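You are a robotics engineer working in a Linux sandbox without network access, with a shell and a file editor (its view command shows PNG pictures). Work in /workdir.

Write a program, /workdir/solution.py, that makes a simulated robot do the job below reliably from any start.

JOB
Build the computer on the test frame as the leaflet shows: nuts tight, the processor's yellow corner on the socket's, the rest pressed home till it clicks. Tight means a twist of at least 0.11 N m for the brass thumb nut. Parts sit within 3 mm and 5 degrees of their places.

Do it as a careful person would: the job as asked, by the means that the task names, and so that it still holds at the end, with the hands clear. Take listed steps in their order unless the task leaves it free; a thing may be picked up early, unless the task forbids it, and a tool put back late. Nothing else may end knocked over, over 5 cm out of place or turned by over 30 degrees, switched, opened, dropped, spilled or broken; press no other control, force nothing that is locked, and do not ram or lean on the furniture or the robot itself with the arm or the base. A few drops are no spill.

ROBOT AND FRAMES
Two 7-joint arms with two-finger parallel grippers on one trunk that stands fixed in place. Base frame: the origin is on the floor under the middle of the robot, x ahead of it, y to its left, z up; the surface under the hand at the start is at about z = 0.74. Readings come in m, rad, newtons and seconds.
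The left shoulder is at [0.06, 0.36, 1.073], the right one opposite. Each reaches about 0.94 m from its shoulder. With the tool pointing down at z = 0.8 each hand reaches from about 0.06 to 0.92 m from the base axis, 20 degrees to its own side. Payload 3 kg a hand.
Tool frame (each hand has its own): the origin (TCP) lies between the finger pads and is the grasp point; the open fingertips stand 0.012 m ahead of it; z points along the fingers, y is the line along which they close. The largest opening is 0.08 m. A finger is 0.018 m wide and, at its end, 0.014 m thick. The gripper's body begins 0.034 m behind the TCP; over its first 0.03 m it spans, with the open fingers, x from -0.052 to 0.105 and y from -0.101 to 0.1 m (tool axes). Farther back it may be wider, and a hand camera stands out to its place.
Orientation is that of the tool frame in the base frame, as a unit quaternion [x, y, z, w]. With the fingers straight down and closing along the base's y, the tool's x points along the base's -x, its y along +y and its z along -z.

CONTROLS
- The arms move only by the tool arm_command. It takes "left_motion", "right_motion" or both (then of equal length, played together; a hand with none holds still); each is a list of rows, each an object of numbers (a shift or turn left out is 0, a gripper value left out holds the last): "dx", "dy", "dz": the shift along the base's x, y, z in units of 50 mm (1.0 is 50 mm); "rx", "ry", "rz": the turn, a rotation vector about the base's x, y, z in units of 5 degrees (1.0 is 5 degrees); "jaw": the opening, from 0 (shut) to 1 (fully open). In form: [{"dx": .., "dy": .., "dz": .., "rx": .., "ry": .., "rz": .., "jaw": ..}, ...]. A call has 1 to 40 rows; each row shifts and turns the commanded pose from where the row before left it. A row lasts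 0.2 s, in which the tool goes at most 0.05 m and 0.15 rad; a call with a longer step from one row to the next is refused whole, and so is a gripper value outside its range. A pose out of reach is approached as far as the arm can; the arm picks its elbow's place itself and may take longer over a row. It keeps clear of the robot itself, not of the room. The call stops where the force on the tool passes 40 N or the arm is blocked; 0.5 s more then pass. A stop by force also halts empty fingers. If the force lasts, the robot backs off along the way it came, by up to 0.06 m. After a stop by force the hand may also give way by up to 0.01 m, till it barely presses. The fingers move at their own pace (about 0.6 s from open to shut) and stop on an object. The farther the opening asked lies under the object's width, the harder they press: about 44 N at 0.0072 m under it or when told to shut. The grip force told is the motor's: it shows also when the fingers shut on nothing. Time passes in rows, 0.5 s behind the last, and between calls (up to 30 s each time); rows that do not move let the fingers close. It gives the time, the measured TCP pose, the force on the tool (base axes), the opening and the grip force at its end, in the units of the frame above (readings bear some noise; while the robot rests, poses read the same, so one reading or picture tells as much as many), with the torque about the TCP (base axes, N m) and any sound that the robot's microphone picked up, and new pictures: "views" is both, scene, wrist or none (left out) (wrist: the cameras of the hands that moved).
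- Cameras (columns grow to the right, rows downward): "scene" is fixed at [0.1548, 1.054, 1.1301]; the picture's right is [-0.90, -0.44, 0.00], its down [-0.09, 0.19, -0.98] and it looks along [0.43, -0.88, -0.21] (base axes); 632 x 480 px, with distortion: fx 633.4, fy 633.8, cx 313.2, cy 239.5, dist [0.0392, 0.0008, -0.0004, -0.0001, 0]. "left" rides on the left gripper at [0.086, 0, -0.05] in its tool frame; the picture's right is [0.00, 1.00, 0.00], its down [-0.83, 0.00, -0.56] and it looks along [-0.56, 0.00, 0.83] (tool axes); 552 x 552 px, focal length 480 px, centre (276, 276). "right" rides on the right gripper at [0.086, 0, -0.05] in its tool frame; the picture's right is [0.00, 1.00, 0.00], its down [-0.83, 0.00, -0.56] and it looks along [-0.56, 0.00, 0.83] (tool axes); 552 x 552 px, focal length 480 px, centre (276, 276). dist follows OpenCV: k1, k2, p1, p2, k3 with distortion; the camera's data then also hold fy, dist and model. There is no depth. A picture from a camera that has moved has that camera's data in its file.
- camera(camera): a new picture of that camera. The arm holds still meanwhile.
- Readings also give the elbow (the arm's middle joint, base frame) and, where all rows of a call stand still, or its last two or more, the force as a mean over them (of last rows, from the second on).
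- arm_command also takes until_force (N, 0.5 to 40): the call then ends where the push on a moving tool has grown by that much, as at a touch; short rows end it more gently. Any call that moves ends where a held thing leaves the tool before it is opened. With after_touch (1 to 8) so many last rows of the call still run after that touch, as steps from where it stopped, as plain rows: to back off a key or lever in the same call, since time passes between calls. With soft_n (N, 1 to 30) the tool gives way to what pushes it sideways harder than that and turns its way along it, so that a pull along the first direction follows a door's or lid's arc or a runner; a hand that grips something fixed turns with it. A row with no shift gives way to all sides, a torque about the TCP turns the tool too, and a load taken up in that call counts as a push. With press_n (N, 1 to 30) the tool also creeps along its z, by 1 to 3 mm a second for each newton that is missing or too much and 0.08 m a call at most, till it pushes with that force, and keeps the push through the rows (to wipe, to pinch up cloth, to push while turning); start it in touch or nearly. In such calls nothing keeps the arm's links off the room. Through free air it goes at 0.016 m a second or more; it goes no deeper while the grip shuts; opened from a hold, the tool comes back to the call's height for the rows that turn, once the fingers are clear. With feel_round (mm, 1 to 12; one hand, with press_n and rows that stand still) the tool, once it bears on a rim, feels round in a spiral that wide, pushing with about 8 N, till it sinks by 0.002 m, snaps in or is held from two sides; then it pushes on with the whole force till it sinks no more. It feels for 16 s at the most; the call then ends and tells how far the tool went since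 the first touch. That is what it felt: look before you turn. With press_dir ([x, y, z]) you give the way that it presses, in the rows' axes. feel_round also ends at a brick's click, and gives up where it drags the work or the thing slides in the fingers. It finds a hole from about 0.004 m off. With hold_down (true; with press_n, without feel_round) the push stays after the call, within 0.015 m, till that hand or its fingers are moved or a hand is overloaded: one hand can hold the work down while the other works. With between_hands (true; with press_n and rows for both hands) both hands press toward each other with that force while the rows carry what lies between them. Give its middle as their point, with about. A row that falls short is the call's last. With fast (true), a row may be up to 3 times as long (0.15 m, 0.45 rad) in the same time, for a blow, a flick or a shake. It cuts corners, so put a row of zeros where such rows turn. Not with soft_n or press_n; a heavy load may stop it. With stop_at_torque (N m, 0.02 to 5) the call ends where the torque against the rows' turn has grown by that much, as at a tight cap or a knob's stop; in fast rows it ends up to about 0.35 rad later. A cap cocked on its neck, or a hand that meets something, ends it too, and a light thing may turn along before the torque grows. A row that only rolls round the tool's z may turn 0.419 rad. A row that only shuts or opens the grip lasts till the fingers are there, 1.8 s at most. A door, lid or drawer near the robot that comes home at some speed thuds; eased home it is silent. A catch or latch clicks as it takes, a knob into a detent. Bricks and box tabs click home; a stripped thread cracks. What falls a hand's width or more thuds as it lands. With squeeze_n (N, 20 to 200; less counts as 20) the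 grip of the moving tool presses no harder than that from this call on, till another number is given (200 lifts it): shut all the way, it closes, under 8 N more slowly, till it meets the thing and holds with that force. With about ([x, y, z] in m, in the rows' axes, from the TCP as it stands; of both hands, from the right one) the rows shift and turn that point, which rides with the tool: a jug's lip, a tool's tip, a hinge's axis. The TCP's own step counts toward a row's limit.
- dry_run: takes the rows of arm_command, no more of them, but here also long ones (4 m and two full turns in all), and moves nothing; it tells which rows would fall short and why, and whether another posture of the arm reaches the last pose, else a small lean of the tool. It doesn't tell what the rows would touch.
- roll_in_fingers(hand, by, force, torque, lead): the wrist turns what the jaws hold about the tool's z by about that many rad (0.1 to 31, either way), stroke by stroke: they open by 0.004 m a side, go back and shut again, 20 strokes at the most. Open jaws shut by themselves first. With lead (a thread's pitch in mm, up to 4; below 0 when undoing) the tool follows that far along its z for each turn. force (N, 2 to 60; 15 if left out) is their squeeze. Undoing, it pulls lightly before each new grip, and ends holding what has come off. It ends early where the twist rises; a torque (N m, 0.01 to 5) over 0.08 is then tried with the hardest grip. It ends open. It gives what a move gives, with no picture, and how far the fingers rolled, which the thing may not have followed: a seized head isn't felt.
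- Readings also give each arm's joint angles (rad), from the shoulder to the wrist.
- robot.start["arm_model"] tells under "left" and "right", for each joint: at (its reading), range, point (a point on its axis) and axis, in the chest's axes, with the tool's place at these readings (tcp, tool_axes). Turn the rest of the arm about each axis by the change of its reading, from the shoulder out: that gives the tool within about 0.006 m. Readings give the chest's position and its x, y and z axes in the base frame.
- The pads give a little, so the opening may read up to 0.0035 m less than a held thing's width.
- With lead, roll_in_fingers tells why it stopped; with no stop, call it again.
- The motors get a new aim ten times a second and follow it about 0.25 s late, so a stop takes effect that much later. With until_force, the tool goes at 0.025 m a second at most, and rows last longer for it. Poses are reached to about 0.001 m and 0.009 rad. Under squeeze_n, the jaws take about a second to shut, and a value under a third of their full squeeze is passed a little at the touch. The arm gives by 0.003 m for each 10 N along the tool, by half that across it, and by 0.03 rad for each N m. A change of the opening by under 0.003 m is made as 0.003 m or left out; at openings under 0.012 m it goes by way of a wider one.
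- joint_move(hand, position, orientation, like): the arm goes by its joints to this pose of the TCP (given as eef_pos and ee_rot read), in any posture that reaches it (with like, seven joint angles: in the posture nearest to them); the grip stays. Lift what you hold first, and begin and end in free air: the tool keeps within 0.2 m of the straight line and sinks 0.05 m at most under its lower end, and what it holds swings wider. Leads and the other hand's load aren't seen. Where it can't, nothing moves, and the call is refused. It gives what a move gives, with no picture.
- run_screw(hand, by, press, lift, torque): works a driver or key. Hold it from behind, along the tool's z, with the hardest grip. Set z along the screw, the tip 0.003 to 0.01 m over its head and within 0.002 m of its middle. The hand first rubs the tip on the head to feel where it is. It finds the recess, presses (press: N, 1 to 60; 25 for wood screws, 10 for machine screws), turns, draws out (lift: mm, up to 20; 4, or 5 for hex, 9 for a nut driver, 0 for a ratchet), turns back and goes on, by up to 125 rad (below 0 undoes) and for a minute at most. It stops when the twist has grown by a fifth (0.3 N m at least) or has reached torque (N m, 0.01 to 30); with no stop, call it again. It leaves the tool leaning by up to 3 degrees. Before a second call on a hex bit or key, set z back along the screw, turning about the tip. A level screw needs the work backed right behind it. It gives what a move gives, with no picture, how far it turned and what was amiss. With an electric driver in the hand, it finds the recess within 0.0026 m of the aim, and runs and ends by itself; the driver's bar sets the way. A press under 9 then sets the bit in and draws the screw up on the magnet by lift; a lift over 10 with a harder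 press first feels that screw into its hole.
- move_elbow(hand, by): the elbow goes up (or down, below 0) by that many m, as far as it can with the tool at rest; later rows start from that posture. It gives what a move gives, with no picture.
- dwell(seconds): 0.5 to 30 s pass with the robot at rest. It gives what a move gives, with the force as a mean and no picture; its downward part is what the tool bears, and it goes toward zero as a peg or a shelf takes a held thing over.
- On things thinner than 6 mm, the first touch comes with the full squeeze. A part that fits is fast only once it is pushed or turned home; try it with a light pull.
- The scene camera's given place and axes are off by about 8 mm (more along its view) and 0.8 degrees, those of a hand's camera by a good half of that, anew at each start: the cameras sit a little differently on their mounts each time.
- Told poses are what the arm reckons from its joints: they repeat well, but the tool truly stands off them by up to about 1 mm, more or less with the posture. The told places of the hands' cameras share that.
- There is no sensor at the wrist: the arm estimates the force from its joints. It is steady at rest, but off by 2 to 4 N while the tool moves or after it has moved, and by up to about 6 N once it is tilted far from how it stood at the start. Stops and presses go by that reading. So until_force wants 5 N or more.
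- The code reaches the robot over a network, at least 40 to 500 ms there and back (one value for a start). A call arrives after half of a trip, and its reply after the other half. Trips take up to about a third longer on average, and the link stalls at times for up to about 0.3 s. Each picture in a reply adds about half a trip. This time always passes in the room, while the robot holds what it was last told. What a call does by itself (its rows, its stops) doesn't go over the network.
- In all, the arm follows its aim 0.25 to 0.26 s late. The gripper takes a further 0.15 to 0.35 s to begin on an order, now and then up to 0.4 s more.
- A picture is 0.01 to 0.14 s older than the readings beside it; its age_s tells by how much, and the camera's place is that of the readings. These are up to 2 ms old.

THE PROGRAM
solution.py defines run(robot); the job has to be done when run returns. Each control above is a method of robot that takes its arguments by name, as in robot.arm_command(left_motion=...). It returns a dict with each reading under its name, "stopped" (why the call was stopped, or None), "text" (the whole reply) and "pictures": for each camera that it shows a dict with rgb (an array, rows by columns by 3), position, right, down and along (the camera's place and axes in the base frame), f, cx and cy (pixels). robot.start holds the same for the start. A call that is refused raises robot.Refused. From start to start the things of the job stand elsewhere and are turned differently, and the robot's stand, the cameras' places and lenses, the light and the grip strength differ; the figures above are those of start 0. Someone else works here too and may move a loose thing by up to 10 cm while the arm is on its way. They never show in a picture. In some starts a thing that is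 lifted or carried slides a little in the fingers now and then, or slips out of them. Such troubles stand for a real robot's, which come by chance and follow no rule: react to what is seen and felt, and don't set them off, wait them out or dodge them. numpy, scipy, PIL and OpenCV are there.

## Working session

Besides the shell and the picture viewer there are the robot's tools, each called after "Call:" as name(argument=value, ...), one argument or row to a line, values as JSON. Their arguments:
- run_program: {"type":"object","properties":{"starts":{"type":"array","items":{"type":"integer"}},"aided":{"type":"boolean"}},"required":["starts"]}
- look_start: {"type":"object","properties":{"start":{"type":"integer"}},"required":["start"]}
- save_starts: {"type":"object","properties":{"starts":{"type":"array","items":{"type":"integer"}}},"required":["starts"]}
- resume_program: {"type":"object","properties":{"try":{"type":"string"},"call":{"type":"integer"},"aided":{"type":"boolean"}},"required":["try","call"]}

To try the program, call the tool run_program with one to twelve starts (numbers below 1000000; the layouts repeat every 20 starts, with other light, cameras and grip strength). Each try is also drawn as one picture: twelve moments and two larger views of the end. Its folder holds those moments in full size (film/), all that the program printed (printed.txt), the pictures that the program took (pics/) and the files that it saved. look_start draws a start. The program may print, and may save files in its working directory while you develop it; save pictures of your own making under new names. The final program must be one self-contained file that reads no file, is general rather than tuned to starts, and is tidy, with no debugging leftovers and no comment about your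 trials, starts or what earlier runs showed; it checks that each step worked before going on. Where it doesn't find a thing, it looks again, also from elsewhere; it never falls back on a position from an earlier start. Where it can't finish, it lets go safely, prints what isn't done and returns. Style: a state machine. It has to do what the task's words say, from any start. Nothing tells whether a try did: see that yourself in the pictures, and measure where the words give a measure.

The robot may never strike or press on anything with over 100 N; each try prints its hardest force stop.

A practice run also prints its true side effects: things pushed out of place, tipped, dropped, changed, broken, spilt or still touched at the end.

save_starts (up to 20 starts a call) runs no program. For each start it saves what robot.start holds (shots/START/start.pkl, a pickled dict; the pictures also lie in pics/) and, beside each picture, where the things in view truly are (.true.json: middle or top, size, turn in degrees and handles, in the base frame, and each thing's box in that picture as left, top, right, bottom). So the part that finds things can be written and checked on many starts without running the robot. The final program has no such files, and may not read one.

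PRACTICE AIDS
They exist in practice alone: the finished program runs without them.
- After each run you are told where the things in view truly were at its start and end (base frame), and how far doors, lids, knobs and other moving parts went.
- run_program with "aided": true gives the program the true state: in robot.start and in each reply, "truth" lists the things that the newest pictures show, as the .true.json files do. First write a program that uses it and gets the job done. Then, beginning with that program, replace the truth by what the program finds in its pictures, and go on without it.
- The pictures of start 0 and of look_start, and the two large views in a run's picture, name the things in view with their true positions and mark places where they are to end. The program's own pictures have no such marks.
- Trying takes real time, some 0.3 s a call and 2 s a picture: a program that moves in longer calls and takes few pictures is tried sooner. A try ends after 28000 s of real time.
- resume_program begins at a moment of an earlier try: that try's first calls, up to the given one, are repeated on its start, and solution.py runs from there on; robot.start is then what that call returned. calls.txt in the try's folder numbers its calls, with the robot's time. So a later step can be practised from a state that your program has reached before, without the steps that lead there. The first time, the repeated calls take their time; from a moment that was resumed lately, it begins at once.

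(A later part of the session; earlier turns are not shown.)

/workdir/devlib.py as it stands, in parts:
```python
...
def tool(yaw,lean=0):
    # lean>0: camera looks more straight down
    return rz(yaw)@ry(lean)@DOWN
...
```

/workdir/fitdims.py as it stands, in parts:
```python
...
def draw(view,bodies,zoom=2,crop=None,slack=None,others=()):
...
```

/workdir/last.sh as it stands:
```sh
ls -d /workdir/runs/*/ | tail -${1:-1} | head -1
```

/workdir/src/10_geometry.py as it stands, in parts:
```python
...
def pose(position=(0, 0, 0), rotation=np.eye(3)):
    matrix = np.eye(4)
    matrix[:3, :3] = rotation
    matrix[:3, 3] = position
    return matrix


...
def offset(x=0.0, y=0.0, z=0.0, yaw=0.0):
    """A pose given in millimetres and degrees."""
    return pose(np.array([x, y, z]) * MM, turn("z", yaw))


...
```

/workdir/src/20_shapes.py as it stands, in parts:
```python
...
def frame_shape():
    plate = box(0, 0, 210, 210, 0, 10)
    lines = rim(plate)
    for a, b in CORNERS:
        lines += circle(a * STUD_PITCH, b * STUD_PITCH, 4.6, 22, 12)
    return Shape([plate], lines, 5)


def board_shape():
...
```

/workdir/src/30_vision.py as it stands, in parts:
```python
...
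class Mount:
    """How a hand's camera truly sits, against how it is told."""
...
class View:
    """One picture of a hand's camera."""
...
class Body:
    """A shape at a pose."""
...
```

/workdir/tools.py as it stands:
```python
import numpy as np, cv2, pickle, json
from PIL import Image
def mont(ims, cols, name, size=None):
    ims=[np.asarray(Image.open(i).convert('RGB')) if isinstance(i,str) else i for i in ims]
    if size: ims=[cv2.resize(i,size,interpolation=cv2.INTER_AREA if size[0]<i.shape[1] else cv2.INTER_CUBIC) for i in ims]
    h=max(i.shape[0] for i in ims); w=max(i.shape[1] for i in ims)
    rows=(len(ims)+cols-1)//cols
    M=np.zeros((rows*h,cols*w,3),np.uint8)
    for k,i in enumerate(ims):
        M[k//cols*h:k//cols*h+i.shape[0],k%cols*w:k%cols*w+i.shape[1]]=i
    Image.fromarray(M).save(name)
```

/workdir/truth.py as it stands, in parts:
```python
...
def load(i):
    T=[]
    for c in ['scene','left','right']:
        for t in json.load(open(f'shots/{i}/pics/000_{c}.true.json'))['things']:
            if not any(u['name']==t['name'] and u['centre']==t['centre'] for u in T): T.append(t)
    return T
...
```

Call:
run_program(
  starts=[10],
)

```text
start 10: the program ran to its end; ended at 47 s after 40 calls; force stops 0; side effects: none; picture: runs/006_start10/film.png
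truly, at the start (base frame, m): test frame middle [0.429, -0.025, 0.758], turned -86.0 degrees; mainboard middle [0.409, 0.281, 0.77], turned -81.0 degrees; processor middle [0.355, -0.324, 0.755], turned -88.0 degrees; brass thumb nut middle [0.523, 0.391, 0.752], turned -81.0 degrees; brass thumb nut middle [0.532, 0.337, 0.752], turned -81.0 degrees; brass thumb nut middle [0.541, 0.282, 0.752], turned -81.0 degrees; brass thumb nut middle [0.549, 0.228, 0.752], turned -81.0 degrees; processor heat sink middle [0.359, -0.399, 0.762], turned -88.0 degrees; processor fan middle [0.449, -0.397, 0.751], turned -88.0 degrees; copper chipset cooler middle [0.518, -0.224, 0.752], turned -88.0 degrees; yellow power module middle [0.419, -0.294, 0.75], turned 101.0 degrees; red memory module middle [0.388, -0.218, 0.761], turned -88.0 degrees; red memory module middle [0.389, -0.258, 0.761], turned -88.0 degrees; purple graphics card middle [0.55, -0.354, 0.78], turned -88.0 degrees; black mainboard tray middle [0.436, 0.306, 0.746], turned -81.0 degrees; computer leaflet middle [0.723, 0.019, 0.873], turned -86.0 degrees
truly, at the end (base frame, m): test frame middle [0.429, -0.025, 0.758], turned -86.0 degrees; mainboard middle [0.431, -0.025, 0.793], turned -86.0 degrees; processor middle [0.355, -0.324, 0.755], turned -88.0 degrees; brass thumb nut middle [0.532, 0.337, 0.752], turned -81.0 degrees; brass thumb nut middle [0.541, 0.282, 0.752], turned -81.0 degrees; brass thumb nut middle [0.549, 0.228, 0.752], turned -81.0 degrees; processor heat sink middle [0.359, -0.399, 0.762], turned -88.0 degrees; processor fan middle [0.449, -0.397, 0.751], turned -88.0 degrees; copper chipset cooler middle [0.518, -0.224, 0.752], turned -88.0 degrees; yellow power module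 middle [0.419, -0.294, 0.75], turned 101.0 degrees; red memory module middle [0.388, -0.218, 0.761], turned -88.0 degrees; red memory module middle [0.389, -0.258, 0.761], turned -88.0 degrees; purple graphics card middle [0.55, -0.354, 0.78], turned -88.0 degrees; beige component tray middle [0.446, -0.312, 0.749], turned -88.0 degrees; computer leaflet middle [0.723, 0.019, 0.873], turned -86.0 degrees; black mainboard tray middle [0.436, 0.306, 0.746], turned -81.0 degrees
```

```bash
cd /workdir; D=$(./last.sh); cat $D/log.txt | cut -c1-230 | tail -n +9; python3 -c "
from tools import *
S=pickle.load(open('$D/shots.pkl','rb'))
mont([s['rgb'] for s in S[5:11]],3,'tmp/a.png')"
```

```text
frame 431.20 -23.97 738.59 / -85.44 0.12 0.29 0.4592409150048436
#9 t=13 l arm_ motion=9 | 384.2 278.1 919.1 ypr 8.9 10.0 0.1 F [0.2, -1.8, -0.6] T [0.21, 0.09, -0.16] w 80.0/0
#10 shot 3 left 
board 410.03 281.74 754.33 / -80.72 0.23 -0.13 0.6959487594070227
#11 t=15 l arm_ motion=4 | 398.6 354.5 837.5 ypr 9.1 0.2 0.2 F [0.4, -1.4, 0.1] T [0.17, 0.04, -0.03] w 44.9/0
#12 t=18 l arm_ motion=3 _force=8 | 399.0 353.3 782.4 ypr 9.2 0.2 0.2 F [-0.3, 0.5, -0.1] T [-0.03, 0.04, 0.06] w 44.9/0 stopped in row 3 (left hand): the force on the tool changed by as much as was asked; the commanded pose now l
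#13 shot 4 left 
#14 t=19 l arm_ motion=1 | 398.9 353.3 782.4 ypr 9.1 0.2 0.2 F [-0.3, 0.8, 1.8] T [0.15, 0.33, -0.04] w 23.8/26
#15 shot 5 left 
inhand 1.17 -71.79 27.73 / -90.54 -0.00 -179.67 0.143801695615873
#16 t=21 l arm_ motion=4 | 398.4 353.6 832.4 ypr 9.2 0.2 0.4 F [0.7, -1.0, -3.2] T [0.38, 0.09, -0.25] w 23.8/26
#17 t=22 r dwel econds=1 | 420.0 -419.5 1000.2 ypr 0.0 0.0 0.0 F [-0.7, 0.2, -1.0] T [0.14, -0.09, 0.12] w 80.0/0
#18 shot 6 left 
inhand 1.16 -71.77 27.63 / -90.52 -0.19 -179.30 0.20030218222967686
#19 t=25 l arm_ motion=12 | 427.3 47.5 830.0 ypr 4.1 0.3 0.0 F [-0.4, 0.1, -3.9] T [0.19, 0.0, -0.02] w 23.8/26
#20 t=27 l arm_ motion=4 | 427.2 47.9 806.9 ypr 4.1 0.3 0.0 F [0.4, -0.5, -2.5] T [0.19, 0.08, 0.02] w 23.8/26
#21 shot 7 left 
inhand 1.27 -71.87 27.66 / -90.41 -0.22 -179.32 0.24662759800537923
frame 431.22 -24.18 738.57 / -85.43 0.12 0.29 0.6042002047168241
   fine [[-0.83, -0.48, -1.52], [-0.83, -0.45, -1.17], [-0.8, -0.45, -0.88], [-0.8, -0.48, -1.23]]
#22 t=28 l arm_ motion=2 | 427.1 46.9 805.8 ypr 4.1 0.3 0.0 F [0.2, -1.1, -2.9] T [0.34, 0.08, -0.01] w 23.8/26
   fine [[0.21, 0.58, -0.06], [0.21, 0.69, -0.17], [0.32, 0.7, 0.13], [0.32, 0.58, 0.25]]
#23 t=29 l arm_ motion=2 | 427.2 48.0 806.2 ypr 4.1 0.3 0.0 F [0.2, -0.9, -3.2] T [0.38, 0.02, -0.07] w 23.8/26
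   fine [[0.11, -0.52, -0.46], [0.11, -0.41, -0.57], [0.22, -0.4, -0.27], [0.22, -0.52, -0.15]]
#24 t=30 l arm_ motion=2 | 427.1 48.0 806.2 ypr 4.1 0.3 0.0 F [0.3, -0.8, -2.9] T [0.37, 0.04, -0.07] w 23.8/26
   fine [[0.21, -0.52, -0.46], [0.21, -0.41, -0.57], [0.32, -0.4, -0.27], [0.32, -0.52, -0.15]]
#25 t=31 l arm_ motion=2 | 427.1 47.3 805.6 ypr 4.2 0.4 -0.2 F [-0.2, -1.1, -3.2] T [0.43, 0.11, -0.06] w 23.8/26
   fine [[0.2, 0.45, 0.15], [0.22, 0.25, 0.06], [0.03, 0.23, -0.25], [0.0, 0.43, -0.16]]
#26 t=32 l arm_ motion=2 | 427.1 47.3 805.6 ypr 4.2 0.4 -0.2 F [-0.4, -1.0, -3.2] T [0.42, 0.09, -0.04] w 23.8/26
   fine [[0.2, 0.45, 0.15], [0.22, 0.25, 0.06], [0.03, 0.23, -0.25], [0.0, 0.43, -0.16]]
#27 t=32 l arm_ motion=2 | 427.1 47.3 805.6 ypr 4.2 0.4 -0.2 F [-0.3, -1.0, -3.0] T [0.43, 0.1, -0.04] w 23.8/26
   fine [[0.2, 0.45, 0.15], [0.22, 0.25, 0.06], [0.03, 0.23, -0.25], [0.0, 0.43, -0.16]]
#28 t=33 l arm_ motion=2 | 428.5 48.2 805.7 ypr 4.2 0.4 -0.2 F [0.0, -0.7, -3.4] T [0.34, 0.07, -0.1] w 23.8/26
   fine [[-1.2, -0.45, 0.05], [-1.18, -0.65, -0.04], [-1.37, -0.67, -0.35], [-1.4, -0.47, -0.26]]
#29 t=34 l arm_ motion=2 | 427.0 47.3 805.7 ypr 3.7 0.3 0.0 F [0.7, -0.9, -3.1] T [0.31, 0.21, -0.17] w 23.8/26
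#30 t=38 r arm_ motion=14 | 431.4 -161.9 921.8 ypr 90.1 -14.9 -0.0 F [0.0, -1.1, -0.4] T [0.24, -0.1, 0.14] w 80.0/0
#31 shot 8 right 
by right 430.71 -24.77 777.74 / -86.36 0.05 -0.28 428.55 -22.41 739.58 / -85.50 0.55 -0.13 2.16 1.89 38.20 / -0.86 -0.49 -0.14
#32 t=39 l arm_ motion=2 _force=8 | 427.1 47.5 805.3 ypr 3.6 0.3 0.0 F [-0.2, -0.9, -0.3] T [-0.1, -0.09, -0.14] w 23.8/26
#33 t=40 l arm_ motion=2 _force=8 | 427.0 48.1 805.4 ypr 3.7 0.3 0.0 F [0.5, -1.3, -2.8] T [0.24, 0.11, -0.03] w 23.8/26 stopped in row 2 (left hand): the force on the tool changed by as much as was asked; the commanded pose now l
#34 shot 9 left 
#35 shot 10 right 
#36 t=41 l arm_ motion=1 | 427.2 47.9 805.5 ypr 3.7 0.3 0.0 F [0.4, -1.2, -0.1] T [0.0, 0.12, -0.11] w 44.9/0
#37 t=42 l arm_ motion=3 | 427.3 47.6 864.9 ypr 3.6 0.3 0.0 F [-0.3, -1.1, -0.3] T [0.16, 0.05, -0.08] w 44.9/0
#38 t=46 r arm_ motion=14 | 419.1 -419.6 1000.0 ypr 0.1 0.1 0.0 F [0.1, 0.4, 0.3] T [0.22, -0.02, 0.12] w 80.0/0
#39 t=47 l arm_ motion=4 | 404.4 -24.2 926.5 ypr 0.1 9.8 -0.1 F [0.4, -0.7, -1.5] T [0.03, 0.17, -0.22] w 80.0/0
#40 shot 11 left 
board 430.77 -24.37 762.64 / -85.43 0.22 0.65 431.21 -23.53 738.59 / -85.43 0.09 0.10 0.170307155300001
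```

```bash
cd /workdir; cat > t1.py <<'E'
from dev import *
from fitdims import draw,mont
S=pickle.load(open('runs/006_start10/shots.pkl','rb'))
m={'left':Mount(),'right':Mount()}
m['left'].error=pickle.load(open('/workdir/tmp/fb.pkl','rb'))[0]; m['right'].error=pickle.load(open('/workdir/tmp/fp2.pkl','rb'))[0]
V=[View(s,m[s['hand']],s['width']) for s in S]
F=Body(frame_shape(),offset(431.2,-24,738.6,-85.44))
B=Body(board_shape(),V[7].tool@pose(np.array([1.27,-71.87,27.66])*MM,Rotation.from_euler('ZYX',[-90.41,-0.22,-179.32],degrees=True).as_matrix()))
mont([draw(V[0],[F],1.2),draw(V[7],[B,F],1.2),draw(V[8],[B,F],1.2)],3,'tmp/a.png')
E
python3 t1.py
```

```text
(no output)
```

View /workdir/tmp/a.png

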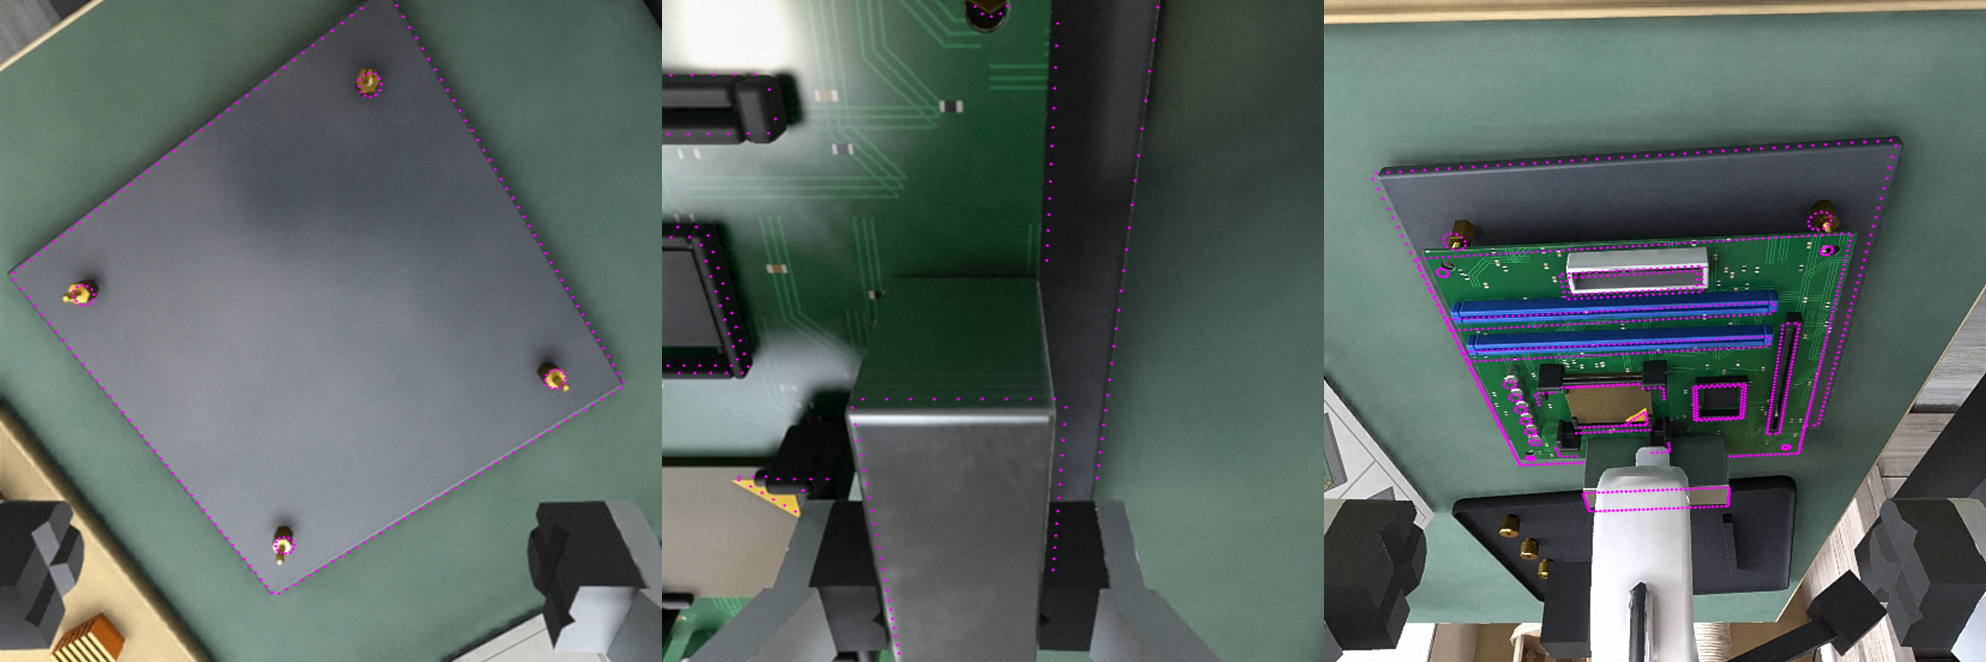

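```bash
cd /workdir && ls && cat src/10_geometry.py src/20_shapes.py
```

```text
__pycache__
ba0.py
dev.py
devlib.py
fb.py
fitdims.py
fp.py
fp2.py
fp3.py
last.sh
ortho.py
pics
runs
shots
solution.py
src
start0
t1.py
tmp
tools.py
truth.py
import cv2
import numpy as np
from scipy.spatial.transform import Rotation

MM = 0.001
UP = np.array([0.0, 0.0, 1.0])


# ---------------------------------------------------------------- geometry

def pose(position=(0, 0, 0), rotation=np.eye(3)):
    matrix = np.eye(4)
    matrix[:3, :3] = rotation
    matrix[:3, 3] = position
    return matrix


def turn(axis, degrees):
    return Rotation.from_euler(axis, degrees, degrees=True).as_matrix()


def spin(vector):
    return Rotation.from_rotvec(vector).as_matrix()


def offset(x=0.0, y=0.0, z=0.0, yaw=0.0):
    """A pose given in millimetres and degrees."""
    return pose(np.array([x, y, z]) * MM, turn("z", yaw))


def inverse(matrix):
    return pose(-matrix[:3, :3].T @ matrix[:3, 3], matrix[:3, :3].T)


def apply(matrix, points):
    return points @ matrix[:3, :3].T + matrix[:3, 3]


def nudged(matrix, twist):
    """The pose shifted and turned about its own origin, along the outer axes."""
    return pose(matrix[:3, 3] + twist[:3], spin(twist[3:]) @ matrix[:3, :3])


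def difference(goal, start):
    """The twist that nudges start into goal."""
    rotation = Rotation.from_matrix(goal[:3, :3] @ start[:3, :3].T)
    return np.r_[goal[:3, 3] - start[:3, 3], rotation.as_rotvec()]


def raised(matrix, height):
    return pose(matrix[:3, 3] + UP * height, matrix[:3, :3])


def heading(vector):
    return np.degrees(np.arctan2(vector[1], vector[0]))


def wrap(degrees, period=360.0):
    return (degrees + period / 2) % period - period / 2


def spread(*values):
    """Three lengths in millimetres and three angles in degrees as a twist."""
    return np.r_[np.array(values[:3]) * MM, np.radians(values[3:])]


# ---------------------------------------------------------------- shapes (mm)

def box(x, y, size_x, size_y, low, high):
    return np.array([[x - size_x / 2, y - size_y / 2, low], [x + size_x / 2, y + size_y / 2, high]], float)


def loop(*corners):
    return [(corners[i - 1], corners[i]) for i in range(len(corners))]


def rim(solid, level=1):
    """The upper (or lower) four edges of a box."""
    (x0, y0, _), (x1, y1, _) = solid
    z = solid[level][2]
    return loop((x0, y0, z), (x1, y0, z), (x1, y1, z), (x0, y1, z))


def wire(solid):
    top, bottom = rim(solid), rim(solid, 0)
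    return top + bottom + [(a[0], b[0]) for a, b in zip(top, bottom)]


def rectangle(x, y, size_x, size_y, z):
    return rim(box(x, y, size_x, size_y, z, z))


def circle(x, y, radius, z, count=16):
    """Short tangents all round a level circle."""
    lines = []
    for angle in np.arange(count) * 2 * np.pi / count:
        c, s = np.cos(angle), np.sin(angle)
        middle, half = np.array([x + radius * c, y + radius * s, z]), np.array([-s, c, 0]) * 0.1
        lines.append((middle - half, middle + half))
    return lines


class Shape:
    """What a thing looks like: boxes that hide what is behind them and edges."""

    def __init__(self, solids, lines, step=2.5):
        self.solids = np.array(solids, float).reshape(-1, 2, 3) * MM
        points, tangents, line = [], [], []
        for k, (start, end) in enumerate(np.array(lines, float)):
            length = np.linalg.norm(end - start)
            count = max(1, int(length / step + 0.01))
            points += [start + (end - start) * (i + 0.5) / count for i in range(count)]
            tangents += [(end - start) / length] * count
            line += [k] * count
        self.points, self.tangents, self.line = np.array(points) * MM, np.array(tangents), np.array(line)


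def hidden(points, eye, solids, margin=-0.15 * MM):
    """Which points have one of the boxes between them and the eye (all in one frame)."""
    if not len(solids):
        return np.zeros(len(points), bool)
    ray = eye - points
    scale = 1 / np.where(np.abs(ray) < 1e-9, 1e-9, ray)
    a = (solids[:, None, 0] - margin - points) * scale
    b = (solids[:, None, 1] + margin - points) * scale
    enter, leave = np.minimum(a, b).max(2), np.maximum(a, b).min(2)
    return ((enter < leave) & (leave > 0) & (enter < 1)).any(0)


CORNERS = [(-1, -1), (-1, 1), (1, 1), (1, -1)]
STUD_PITCH = 77.0
STUD_TOP = 36.0
BOARD_SEAT = 23.6


def corner_clips(x, y, reach, length, low, high):
    """Four L-shaped clips round a square: their walls and outer upper edges."""
    solids, lines = [], []
    for a, b in CORNERS:
        tip = (x + a * reach, y + b * reach, high)
        lines += [(tip, (tip[0] - a * length, tip[1], high)), (tip, (tip[0], tip[1] - b * length, high))]
        solids += [box(tip[0] - a * length / 2, tip[1] - b, length, 2, low, high),
                   box(tip[0] - a, tip[1] - b * length / 2, 2, length, low, high)]
    return solids, lines


def frame_shape():
    plate = box(0, 0, 210, 210, 0, 10)
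    lines = rim(plate)
    for a, b in CORNERS:
        lines += circle(a * STUD_PITCH, b * STUD_PITCH, 4.6, 22, 12)
    return Shape([plate], lines, 5)


def board_shape():
    plate, ports = box(0, 0, 170.4, 170.4, -1.6, 0), box(-73.3, 0, 24, 80, 0, 31.5)
    slots = [box(31, 12, 7.1, 138.6, 0, 6.8), box(53, 12, 7.1, 138.6, 0, 6.8), box(-4, -66, 92, 6.9, 0, 6.4)]
    power, chipset = box(75, 0, 13.9, 54.8, 0, 10), box(-20, -36, 32, 26.2, 0, 4.4)
    solids, lines = corner_clips(-20, 22, 30.5, 11, 0, 14.6)
    solids += [plate, ports, power, chipset, box(-20, 22, 43.3, 43.3, 0, 3.7)] + slots
    for solid in [plate, ports, power, chipset] + slots:
        lines += rim(solid)
    lines += rectangle(75, 0, 9.4, 50.4, 10) + rectangle(-20, -36, 29.1, 23.1, 4.4)
    lines += rectangle(-20, 22, 43.3, 43.3, 5.4)[::2] + rectangle(-20, 22, 37.9, 37.9, 3.7)[::2]
    lines += loop((-39, 2.9, 3.7), (-26.1, 2.9, 3.7), (-39, 15.8, 3.7))
    for a, b in CORNERS:
        lines += circle(a * STUD_PITCH, b * STUD_PITCH, 2.25, 0, 12)
    for k in range(6):
        lines += circle(-46 + 11 * k, 66, 2.9, 7.7, 8)
    return Shape(solids, lines)


def nut_shape():
    return Shape([box(0, 0, 11, 11, 0, 15.9)], circle(0, 0, 7.9, 16, 24) + circle(0, 0, 2.0, 16, 8))


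def processor_shape():
    plate, lid = box(0, 0, 37.4, 37.4, 0, 1.6), box(0, 0, 29.6, 29.6, 1.6, 4.2)
    marks = [((-14, -3, 4.2), (-3, -14, 4.2)), ((-18, -13, 1.6), (-13, -18, 1.6))]
    return Shape([plate, lid], rim(plate) + rim(lid) + marks, 1.5)


def cooler_shape():
    block = box(0, 0, 27.9, 22, 0, 15.8)
    lines = wire(block)[4:]
    for k in range(-3, 4):
        lines += rectangle(4.32 * k, 0, 2.2, 22, 15.8)
    return Shape([block], lines, 2)


def sink_shape():
    block = box(0, 0, 51.8, 51.8, 0, 29.7)
    solids, lines = corner_clips(0, 0, 27.7, 11, 28, 35.4)
    for i in range(-4, 5):
        for j in range(-4, 5):
            if abs(i) + abs(j) < 7 and (i + j) % 2 == 0:
                lines += rectangle(6.25 * i, 6.25 * j, 4.3, 4.3, 29.7)
    return Shape(solids + [block], lines + wire(block)[4:])


def fan_shape():
    block = box(0, 0, 50, 50, 0, 15)
    return Shape([block * [1, 1, 0.9]], wire(block) + circle(0, 0, 23.3, 15, 40) + circle(0, 0, 9, 14.4, 20), 2)


def power_shape():
    case, plug = box(0, 0, 11.4, 51.5, 9.6, 33.7), box(0, 0, 8.8, 49.7, 0, 9.6)
    return Shape([case, plug], wire(case) + wire(plug)[4:], 2)


def memory_shape():
    stick = box(0, 0, 5.6, 132.2, 6, 32.7)
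    lines = rim(stick) + wire(stick)[8:]
    for side in (-2.8, 2.8):
        lines += loop((side, 30.2, 32.7), (side, 30.2, 13.4), (side, 60.3, 13.4), (side, 60.3, 32.7))[1:]
    return Shape([stick], lines + rectangle(0, 45.25, 5.6, 30.1, 32.7)[1::2], 1.8)


def card_shape():
    plate, shroud = box(0, 6.1, 118, 3.8, 7.5, 66.6), box(0, -1.7, 100.6, 11.8, 13.5, 64)
    bracket = box(-59.4, 0.2, 1, 17, 12, 71.8)
    return Shape([plate, shroud, bracket], wire(plate) + wire(shroud) + wire(bracket))
```

```bash
cd /workdir && cat src/30_vision.py src/40_motion.py dev.py
```

```text
# ---------------------------------------------------------------- vision

CAMERA = pose((0.086, 0.0, -0.05), np.array([[0, 1, 0], [-0.8264, 0, -0.5631], [-0.5631, 0, 0.8264]]).T)
MOUNT_SPREAD = spread(3, 3, 3, 0.4, 0.4, 0.4)
POSTURE_SPREAD = spread(0.3, 0.3, 0.3, 0.04, 0.04, 0.04)
RESTING = spread(30, 30, 0.5, 0.3, 0.3, 30)
FREE = spread(30, 30, 30, 30, 30, 30)


def finger_boxes(opening):
    half = opening / 2 / MM
    boxes = []
    for side in (-1, 1):
        boxes += [box(0, side * (half + 7), 19, 15, -10, 13), box(0, side * (half + 14), 23, 27, -40, -6)]
    return np.array(boxes) * MM


def sample(image, pixels):
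    flat = pixels.reshape(-1, pixels.shape[-2], 2).astype(np.float32)
    values = cv2.remap(image, flat, None, cv2.INTER_LINEAR, borderMode=cv2.BORDER_CONSTANT)
    return values.reshape(pixels.shape[:-1] + image.shape[2:])


class Mount:
    """How a hand's camera truly sits, against how it is told."""

    def __init__(self):
        self.error = np.eye(4)


class View:
    """One picture of a hand's camera."""

    def __init__(self, picture, mount, opening):
        axes = np.array([picture["right"], picture["down"], picture["along"]]).T
        self.told = pose(picture["position"], Rotation.from_matrix(axes).as_matrix())
        self.tool = self.told @ inverse(CAMERA)
        self.mount, self.fingers = mount, finger_boxes(opening)
        self.focal, self.centre = picture["f"], np.array([picture["cx"], picture["cy"]]) - 0.5
        self.rgb = np.asarray(picture["rgb"])
        self.size = np.array(self.rgb.shape[1::-1])
        smooth = cv2.GaussianBlur(self.rgb.astype(np.float32), (0, 0), 0.8)
        light = cv2.GaussianBlur(smooth.mean(2), (0, 0), 4)[..., None] + 40
        self.gx = cv2.Sobel(smooth, -1, 1, 0, scale=1 / 8) / light
        self.gy = cv2.Sobel(smooth, -1, 0, 1, scale=1 / 8) / light

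    @property
    def eye(self):
        return self.told @ self.mount.error

    def pixels(self, local):
        return local[..., :2] / np.maximum(local[..., 2:], 0.01) * self.focal + self.centre

    def project(self, points):
        return self.pixels(apply(inverse(self.eye), points))

    def sees(self, points, bodies=()):
        """Which of these points are in the picture, and behind neither fingers nor bodies."""
        pixels, eye = self.project(points), self.eye[:3, 3]
        seen = ((pixels > 4) & (pixels < self.size - 5)).all(-1)
        for solids, place in [(self.fingers, self.tool)] + [(b.shape.solids, b.pose) for b in bodies]:
            back = inverse(place)
            seen[seen] = ~hidden(apply(back, points[seen]), apply(back, eye), solids)
        return seen


class Body:
    """A shape at a pose."""

    def __init__(self, shape, place):
        self.shape, self.pose = shape, place
        self.support = 0.0


def find_edges(view, eye, body, seen, reach):
    """For the body's seen edge points: how far off the picture's nearest strong edge lies."""
    world = apply(body.pose, body.shape.points[seen])
    local = apply(inverse(eye), world)
    at = view.pixels(local)
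    along = view.pixels(local + body.shape.tangents[seen] @ body.pose[:3, :3].T @ eye[:3, :3] * 1e-4) - at
    along /= np.linalg.norm(along, axis=1, keepdims=True) + 1e-12
    normal = np.c_[-along[:, 1], along[:, 0]]
    steps = np.arange(-reach - 0.5, reach + 0.6, 0.5)
    across = 0
    for slide in (-1.5, 0, 1.5):
        spots = (at + slide * along)[:, None] + steps[:, None] * normal[:, None]
        across = across + sample(view.gx, spots) * normal[:, None, :1] + sample(view.gy, spots) * normal[:, None, 1:]
    strength = np.linalg.norm(across, axis=2) / 3
    middle, before, after = strength[:, 1:-1], strength[:, :-2], strength[:, 2:]
    peaks = middle * (middle >= before) * (middle > after) * np.exp(-0.5 * (steps[1:-1] / reach) ** 2)
    best, rows = peaks.argmax(1), np.arange(len(at))
    m, b, a = middle[rows, best], before[rows, best], after[rows, best]
    shift = steps[1:-1][best] + 0.25 * np.clip((a - b) / np.maximum(2 * m - a - b, 1e-9), -1, 1)
    weight = (peaks[rows, best] > 0) * m ** 2 / (m ** 2 + 0.04 ** 2)
    pull = np.c_[normal, -(normal * local[:, :2]).sum(1) / local[:, 2]] * view.focal / local[:, 2:]
    return world, local, pull, shift, weight


def adjust(bodies, views, spreads, others=(), axes=np.eye(3), reaches=(4, 3, 2, 1.5, 1.5), calibrate=False):
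    """Moves the bodies, and with calibrate the camera's mount, till the edges lie on the pictures'."""
    mount, starts = views[0].mount, [body.pose for body in bodies]
    slack = np.zeros((len(views), 6))
    first_view = 6 + 6 * len(bodies)
    size = first_view + 6 * len(views)
    both = np.kron(np.eye(2), axes)
    prior = np.zeros((size, size))
    prior[:6, :6] = np.diag((MOUNT_SPREAD * (1 if calibrate else 1e-4)) ** -2)
    for i, sigma in enumerate(spreads):
        prior[6 + 6 * i:12 + 6 * i, 6 + 6 * i:12 + 6 * i] = both @ np.diag(sigma ** -2) @ both.T
    prior[first_view:, first_view:] = np.diag(np.tile(POSTURE_SPREAD * (1 if len(views) > 1 else 1e-3), len(views)) ** -2)
    everything = list(bodies) + list(others)
    seen = [[view.sees(apply(b.pose, b.shape.points), everything) for b in bodies] for view in views]
    for reach in reaches:
        state = np.r_[difference(mount.error, np.eye(4)) * calibrate,
                      np.ravel([difference(b.pose, s) for b, s in zip(bodies, starts)]), slack.ravel()]
        matrix, vector = prior.copy(), -prior @ state
        agreed, counted = np.zeros(len(bodies)), np.zeros(len(bodies))
        for v, view in enumerate(views):
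            eye = view.eye @ nudged(np.eye(4), slack[v])
            for i, body in enumerate(bodies):
                if seen[v][i].sum() < 4:
                    continue
                world, local, pull, shift, weight = find_edges(view, eye, body, seen[v][i], reach)
                weight = weight / (1 + (shift / (0.45 * reach)) ** 2) ** 2
                outer = pull @ eye[:3, :3].T
                by_eye = -np.c_[pull, np.cross(local, pull)]
                jacobian = np.c_[by_eye, outer, np.cross(world - body.pose[:3, 3], outer), by_eye]
                columns = np.r_[0:6, 6 + 6 * i:12 + 6 * i, first_view + 6 * v:first_view + 6 * v + 6]
                matrix[np.ix_(columns, columns)] += jacobian.T @ (jacobian * weight[:, None])
                vector[columns] += jacobian.T @ (weight * shift)
                agreed[i] += weight.sum()
                counted[i] += len(weight)
        step = np.linalg.solve(matrix, vector)
        if calibrate:
            mount.error = nudged(mount.error, step[:6])
        for i, body in enumerate(bodies):
            body.pose = nudged(body.pose, step[6 + 6 * i:12 + 6 * i])
            body.support = agreed[i] / max(counted[i], 10)
        slack += step[first_view:].reshape(-1, 6)
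    return slack


# ---------------------------------------------------------------- arms

DOWN = np.diag([-1.0, 1.0, -1.0])
SHOULDER = {"left": np.array([0.06, 0.36, 1.073]), "right": np.array([0.06, -0.36, 1.073])}
WRIST_MIDDLE = {"left": -45.0, "right": 45.0}
FULL_OPENING = 0.08


def facing(yaw, lean=0.0):
    """Fingers down, the camera looking along yaw; with lean it looks more steeply down."""
    return turn("z", yaw) @ turn("y", lean) @ DOWN


class Arm:
    """One arm, moved to absolute poses."""

    def __init__(self, robot, side):
        self.robot, self.side, self.mount = robot, side, Mount()
        self.sounds = []
        self.note(robot.start)
        self.aim = self.pose

    def note(self, reply):
        side = self.side
        self.pose = pose(reply[side + "_eef_pos"], Rotation.from_quat(reply[side + "_ee_rot"]).as_matrix())
        self.force, self.opening = np.array(reply[side + "_force"]), reply[side + "_grip_width"]
        self.text, self.stopped = reply["text"], reply["stopped"]

    def wrist(self, place):
        """The yaw of a tool pose, counted from the middle of the wrist's travel."""
        middle = heading(place[:3, 3] - SHOULDER[self.side]) + WRIST_MIDDLE[self.side]
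        return wrap(heading(place[:3, 1]) - 90 - middle)

    def play(self, path, jaw=None, **options):
        """Runs rows through these poses. False if the call ended early."""
        for first in range(0, len(path), 40):
            rows = []
            for place in path[first:first + 40]:
                twist = difference(place, self.aim)
                values = np.r_[twist[:3] / 0.05, np.degrees(twist[3:]) / 5]
                rows.append(dict(zip(("dx", "dy", "dz", "rx", "ry", "rz"), values.tolist())))
                if jaw is not None:
                    rows[-1]["jaw"] = float(np.clip(jaw / FULL_OPENING, 0, 1))
                self.aim = place
            self.note(self.robot.arm_command(**{self.side + "_motion": rows}, **options))
            if self.stopped or "out of reach" in self.text:
                self.aim = self.pose
                return False
        if "press_n" in options or "soft_n" in options:
            self.aim = self.pose
        return True

    def path(self, start, goal, step=0.04, angle=0.13):
        """A straight way, turning the way round that the wrist allows."""
        swing = wrap(heading(goal[:3, 3] - SHOULDER[self.side]) - heading(start[:3, 3] - SHOULDER[self.side]))
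        yaw = self.wrist(goal) - self.wrist(start) + swing
        rest = Rotation.from_matrix(turn("z", -yaw) @ goal[:3, :3] @ start[:3, :3].T).as_rotvec()
        shift = goal[:3, 3] - start[:3, 3]
        count = int(max(np.linalg.norm(shift) / step, np.hypot(np.radians(yaw), np.linalg.norm(rest)) / angle)) + 1
        return [pose(start[:3, 3] + shift * s, turn("z", yaw * s) @ spin(rest * s) @ start[:3, :3])
                for s in np.arange(1, count + 1) / count]

    def move(self, *goals, step=0.04, angle=0.13, **options):
        path = [self.aim]
        for goal in goals:
            path += self.path(path[-1], goal, step, angle)
        return self.play(path[1:] + path[-1:], **options)

    def grip(self, opening, **options):
        self.play([self.aim], jaw=opening, **options)

    def look(self):
        picture = self.robot.camera(camera=self.side)["pictures"][self.side]
        view = View(picture, self.mount, self.opening)
        self.pose = view.tool
        return view

    def viewpoint(self, target, distance, yaw, lean):
        """The tool pose from which the camera looks straight at a point."""
        rotation = facing(yaw, lean)
        return pose(target - rotation @ (CAMERA[:3, 3] + distance * CAMERA[:3, 2]), rotation)
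import pickle, sys, glob, time, re
for f in sorted(glob.glob('/workdir/src/*.py')):
    exec(compile(open(f).read(),f,'exec'))
class Rec:
    """Development only: logs every call and keeps the pictures."""
    def __init__(s,robot):
        s._r=robot; s.start=robot.start; s.Refused=robot.Refused; s.shots=[]; s.f=open('log.txt','w'); s.n=0; s.tag=''; s.w={h:robot.start.get(h+'_grip_width') for h in('left','right')}
    def log(s,*a): print(*a,file=s.f,flush=True)
    def __getattr__(s,name):
        fn=getattr(s._r,name)
        def call(**k):
            try: rep=fn(**k)
            except s._r.Refused as e:
                s.log('REFUSED',name,str(e)[:300]); raise
            s.n+=1
            for h in s.w: s.w[h]=rep.get(h+'_grip_width',s.w[h])
            h=k.get('hand') or k.get('camera') or ('left' if 'left_motion' in k else 'right')
            opts={a:(b if not a.endswith('motion') else len(b)) for a,b in k.items() if a not in('hand','camera')}
            ex=[l for l in rep['text'].split('\n') if not l.startswith(('left_','right_','chest','time','left joints','right joints','pictures','truth'))]
            if name=='camera':
                p=dict(rep['pictures'][h]); p.update(hand=h,width=s.w[h],tag=s.tag,truth=rep.get('truth'),call=s.n); s.shots.append(p)
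                s.log(f'#{s.n} shot {len(s.shots)-1} {h} {s.tag}')
            elif name=='dry_run': s.log(f'#{s.n} dry',rep['text'][:200].replace('\n',' | '))
            else:
                R=Rotation.from_quat(rep[h+'_ee_rot']).as_matrix()@DOWN
                e=Rotation.from_matrix(R).as_euler('ZYX',degrees=True)
                s.log(f"#{s.n} t={rep['time']:.0f} {h[0]} {name[:4]} {' '.join(f'{a[-6:]}={b:.3g}' if isinstance(b,float) else f'{a[-6:]}={b}' for a,b in opts.items())} | {' '.join(f'{x*1e3:.1f}' for x in rep[h+'_eef_pos'])} ypr {e[0]:.1f} {e[1]:.1f} {e[2]:.1f} F {rep[h+'_force']} T {rep[h+'_wrist_torque']} w {rep[h+'_grip_width']*1e3:.1f}/{rep[h+'_grip_force']:.0f}",*ex)
            return rep
        return call
    def save(s): pickle.dump(s.shots,open('shots.pkl','wb'))
def fmt(T): return ' '.join(f'{x*1e3:.2f}' for x in T[:3,3])+' / '+' '.join(f'{x:.2f}' for x in Rotation.from_matrix(T[:3,:3]).as_euler('ZYX',degrees=True))
def fd(t): return ' '.join(f'{x*1e3:.2f}' for x in t[:3])+' / '+' '.join(f'{x:.2f}' for x in np.degrees(t[3:]))
def main(fn):
    def run(robot):
        r=Rec(robot)
        try: fn(r)
        finally: r.save()
    return run
```

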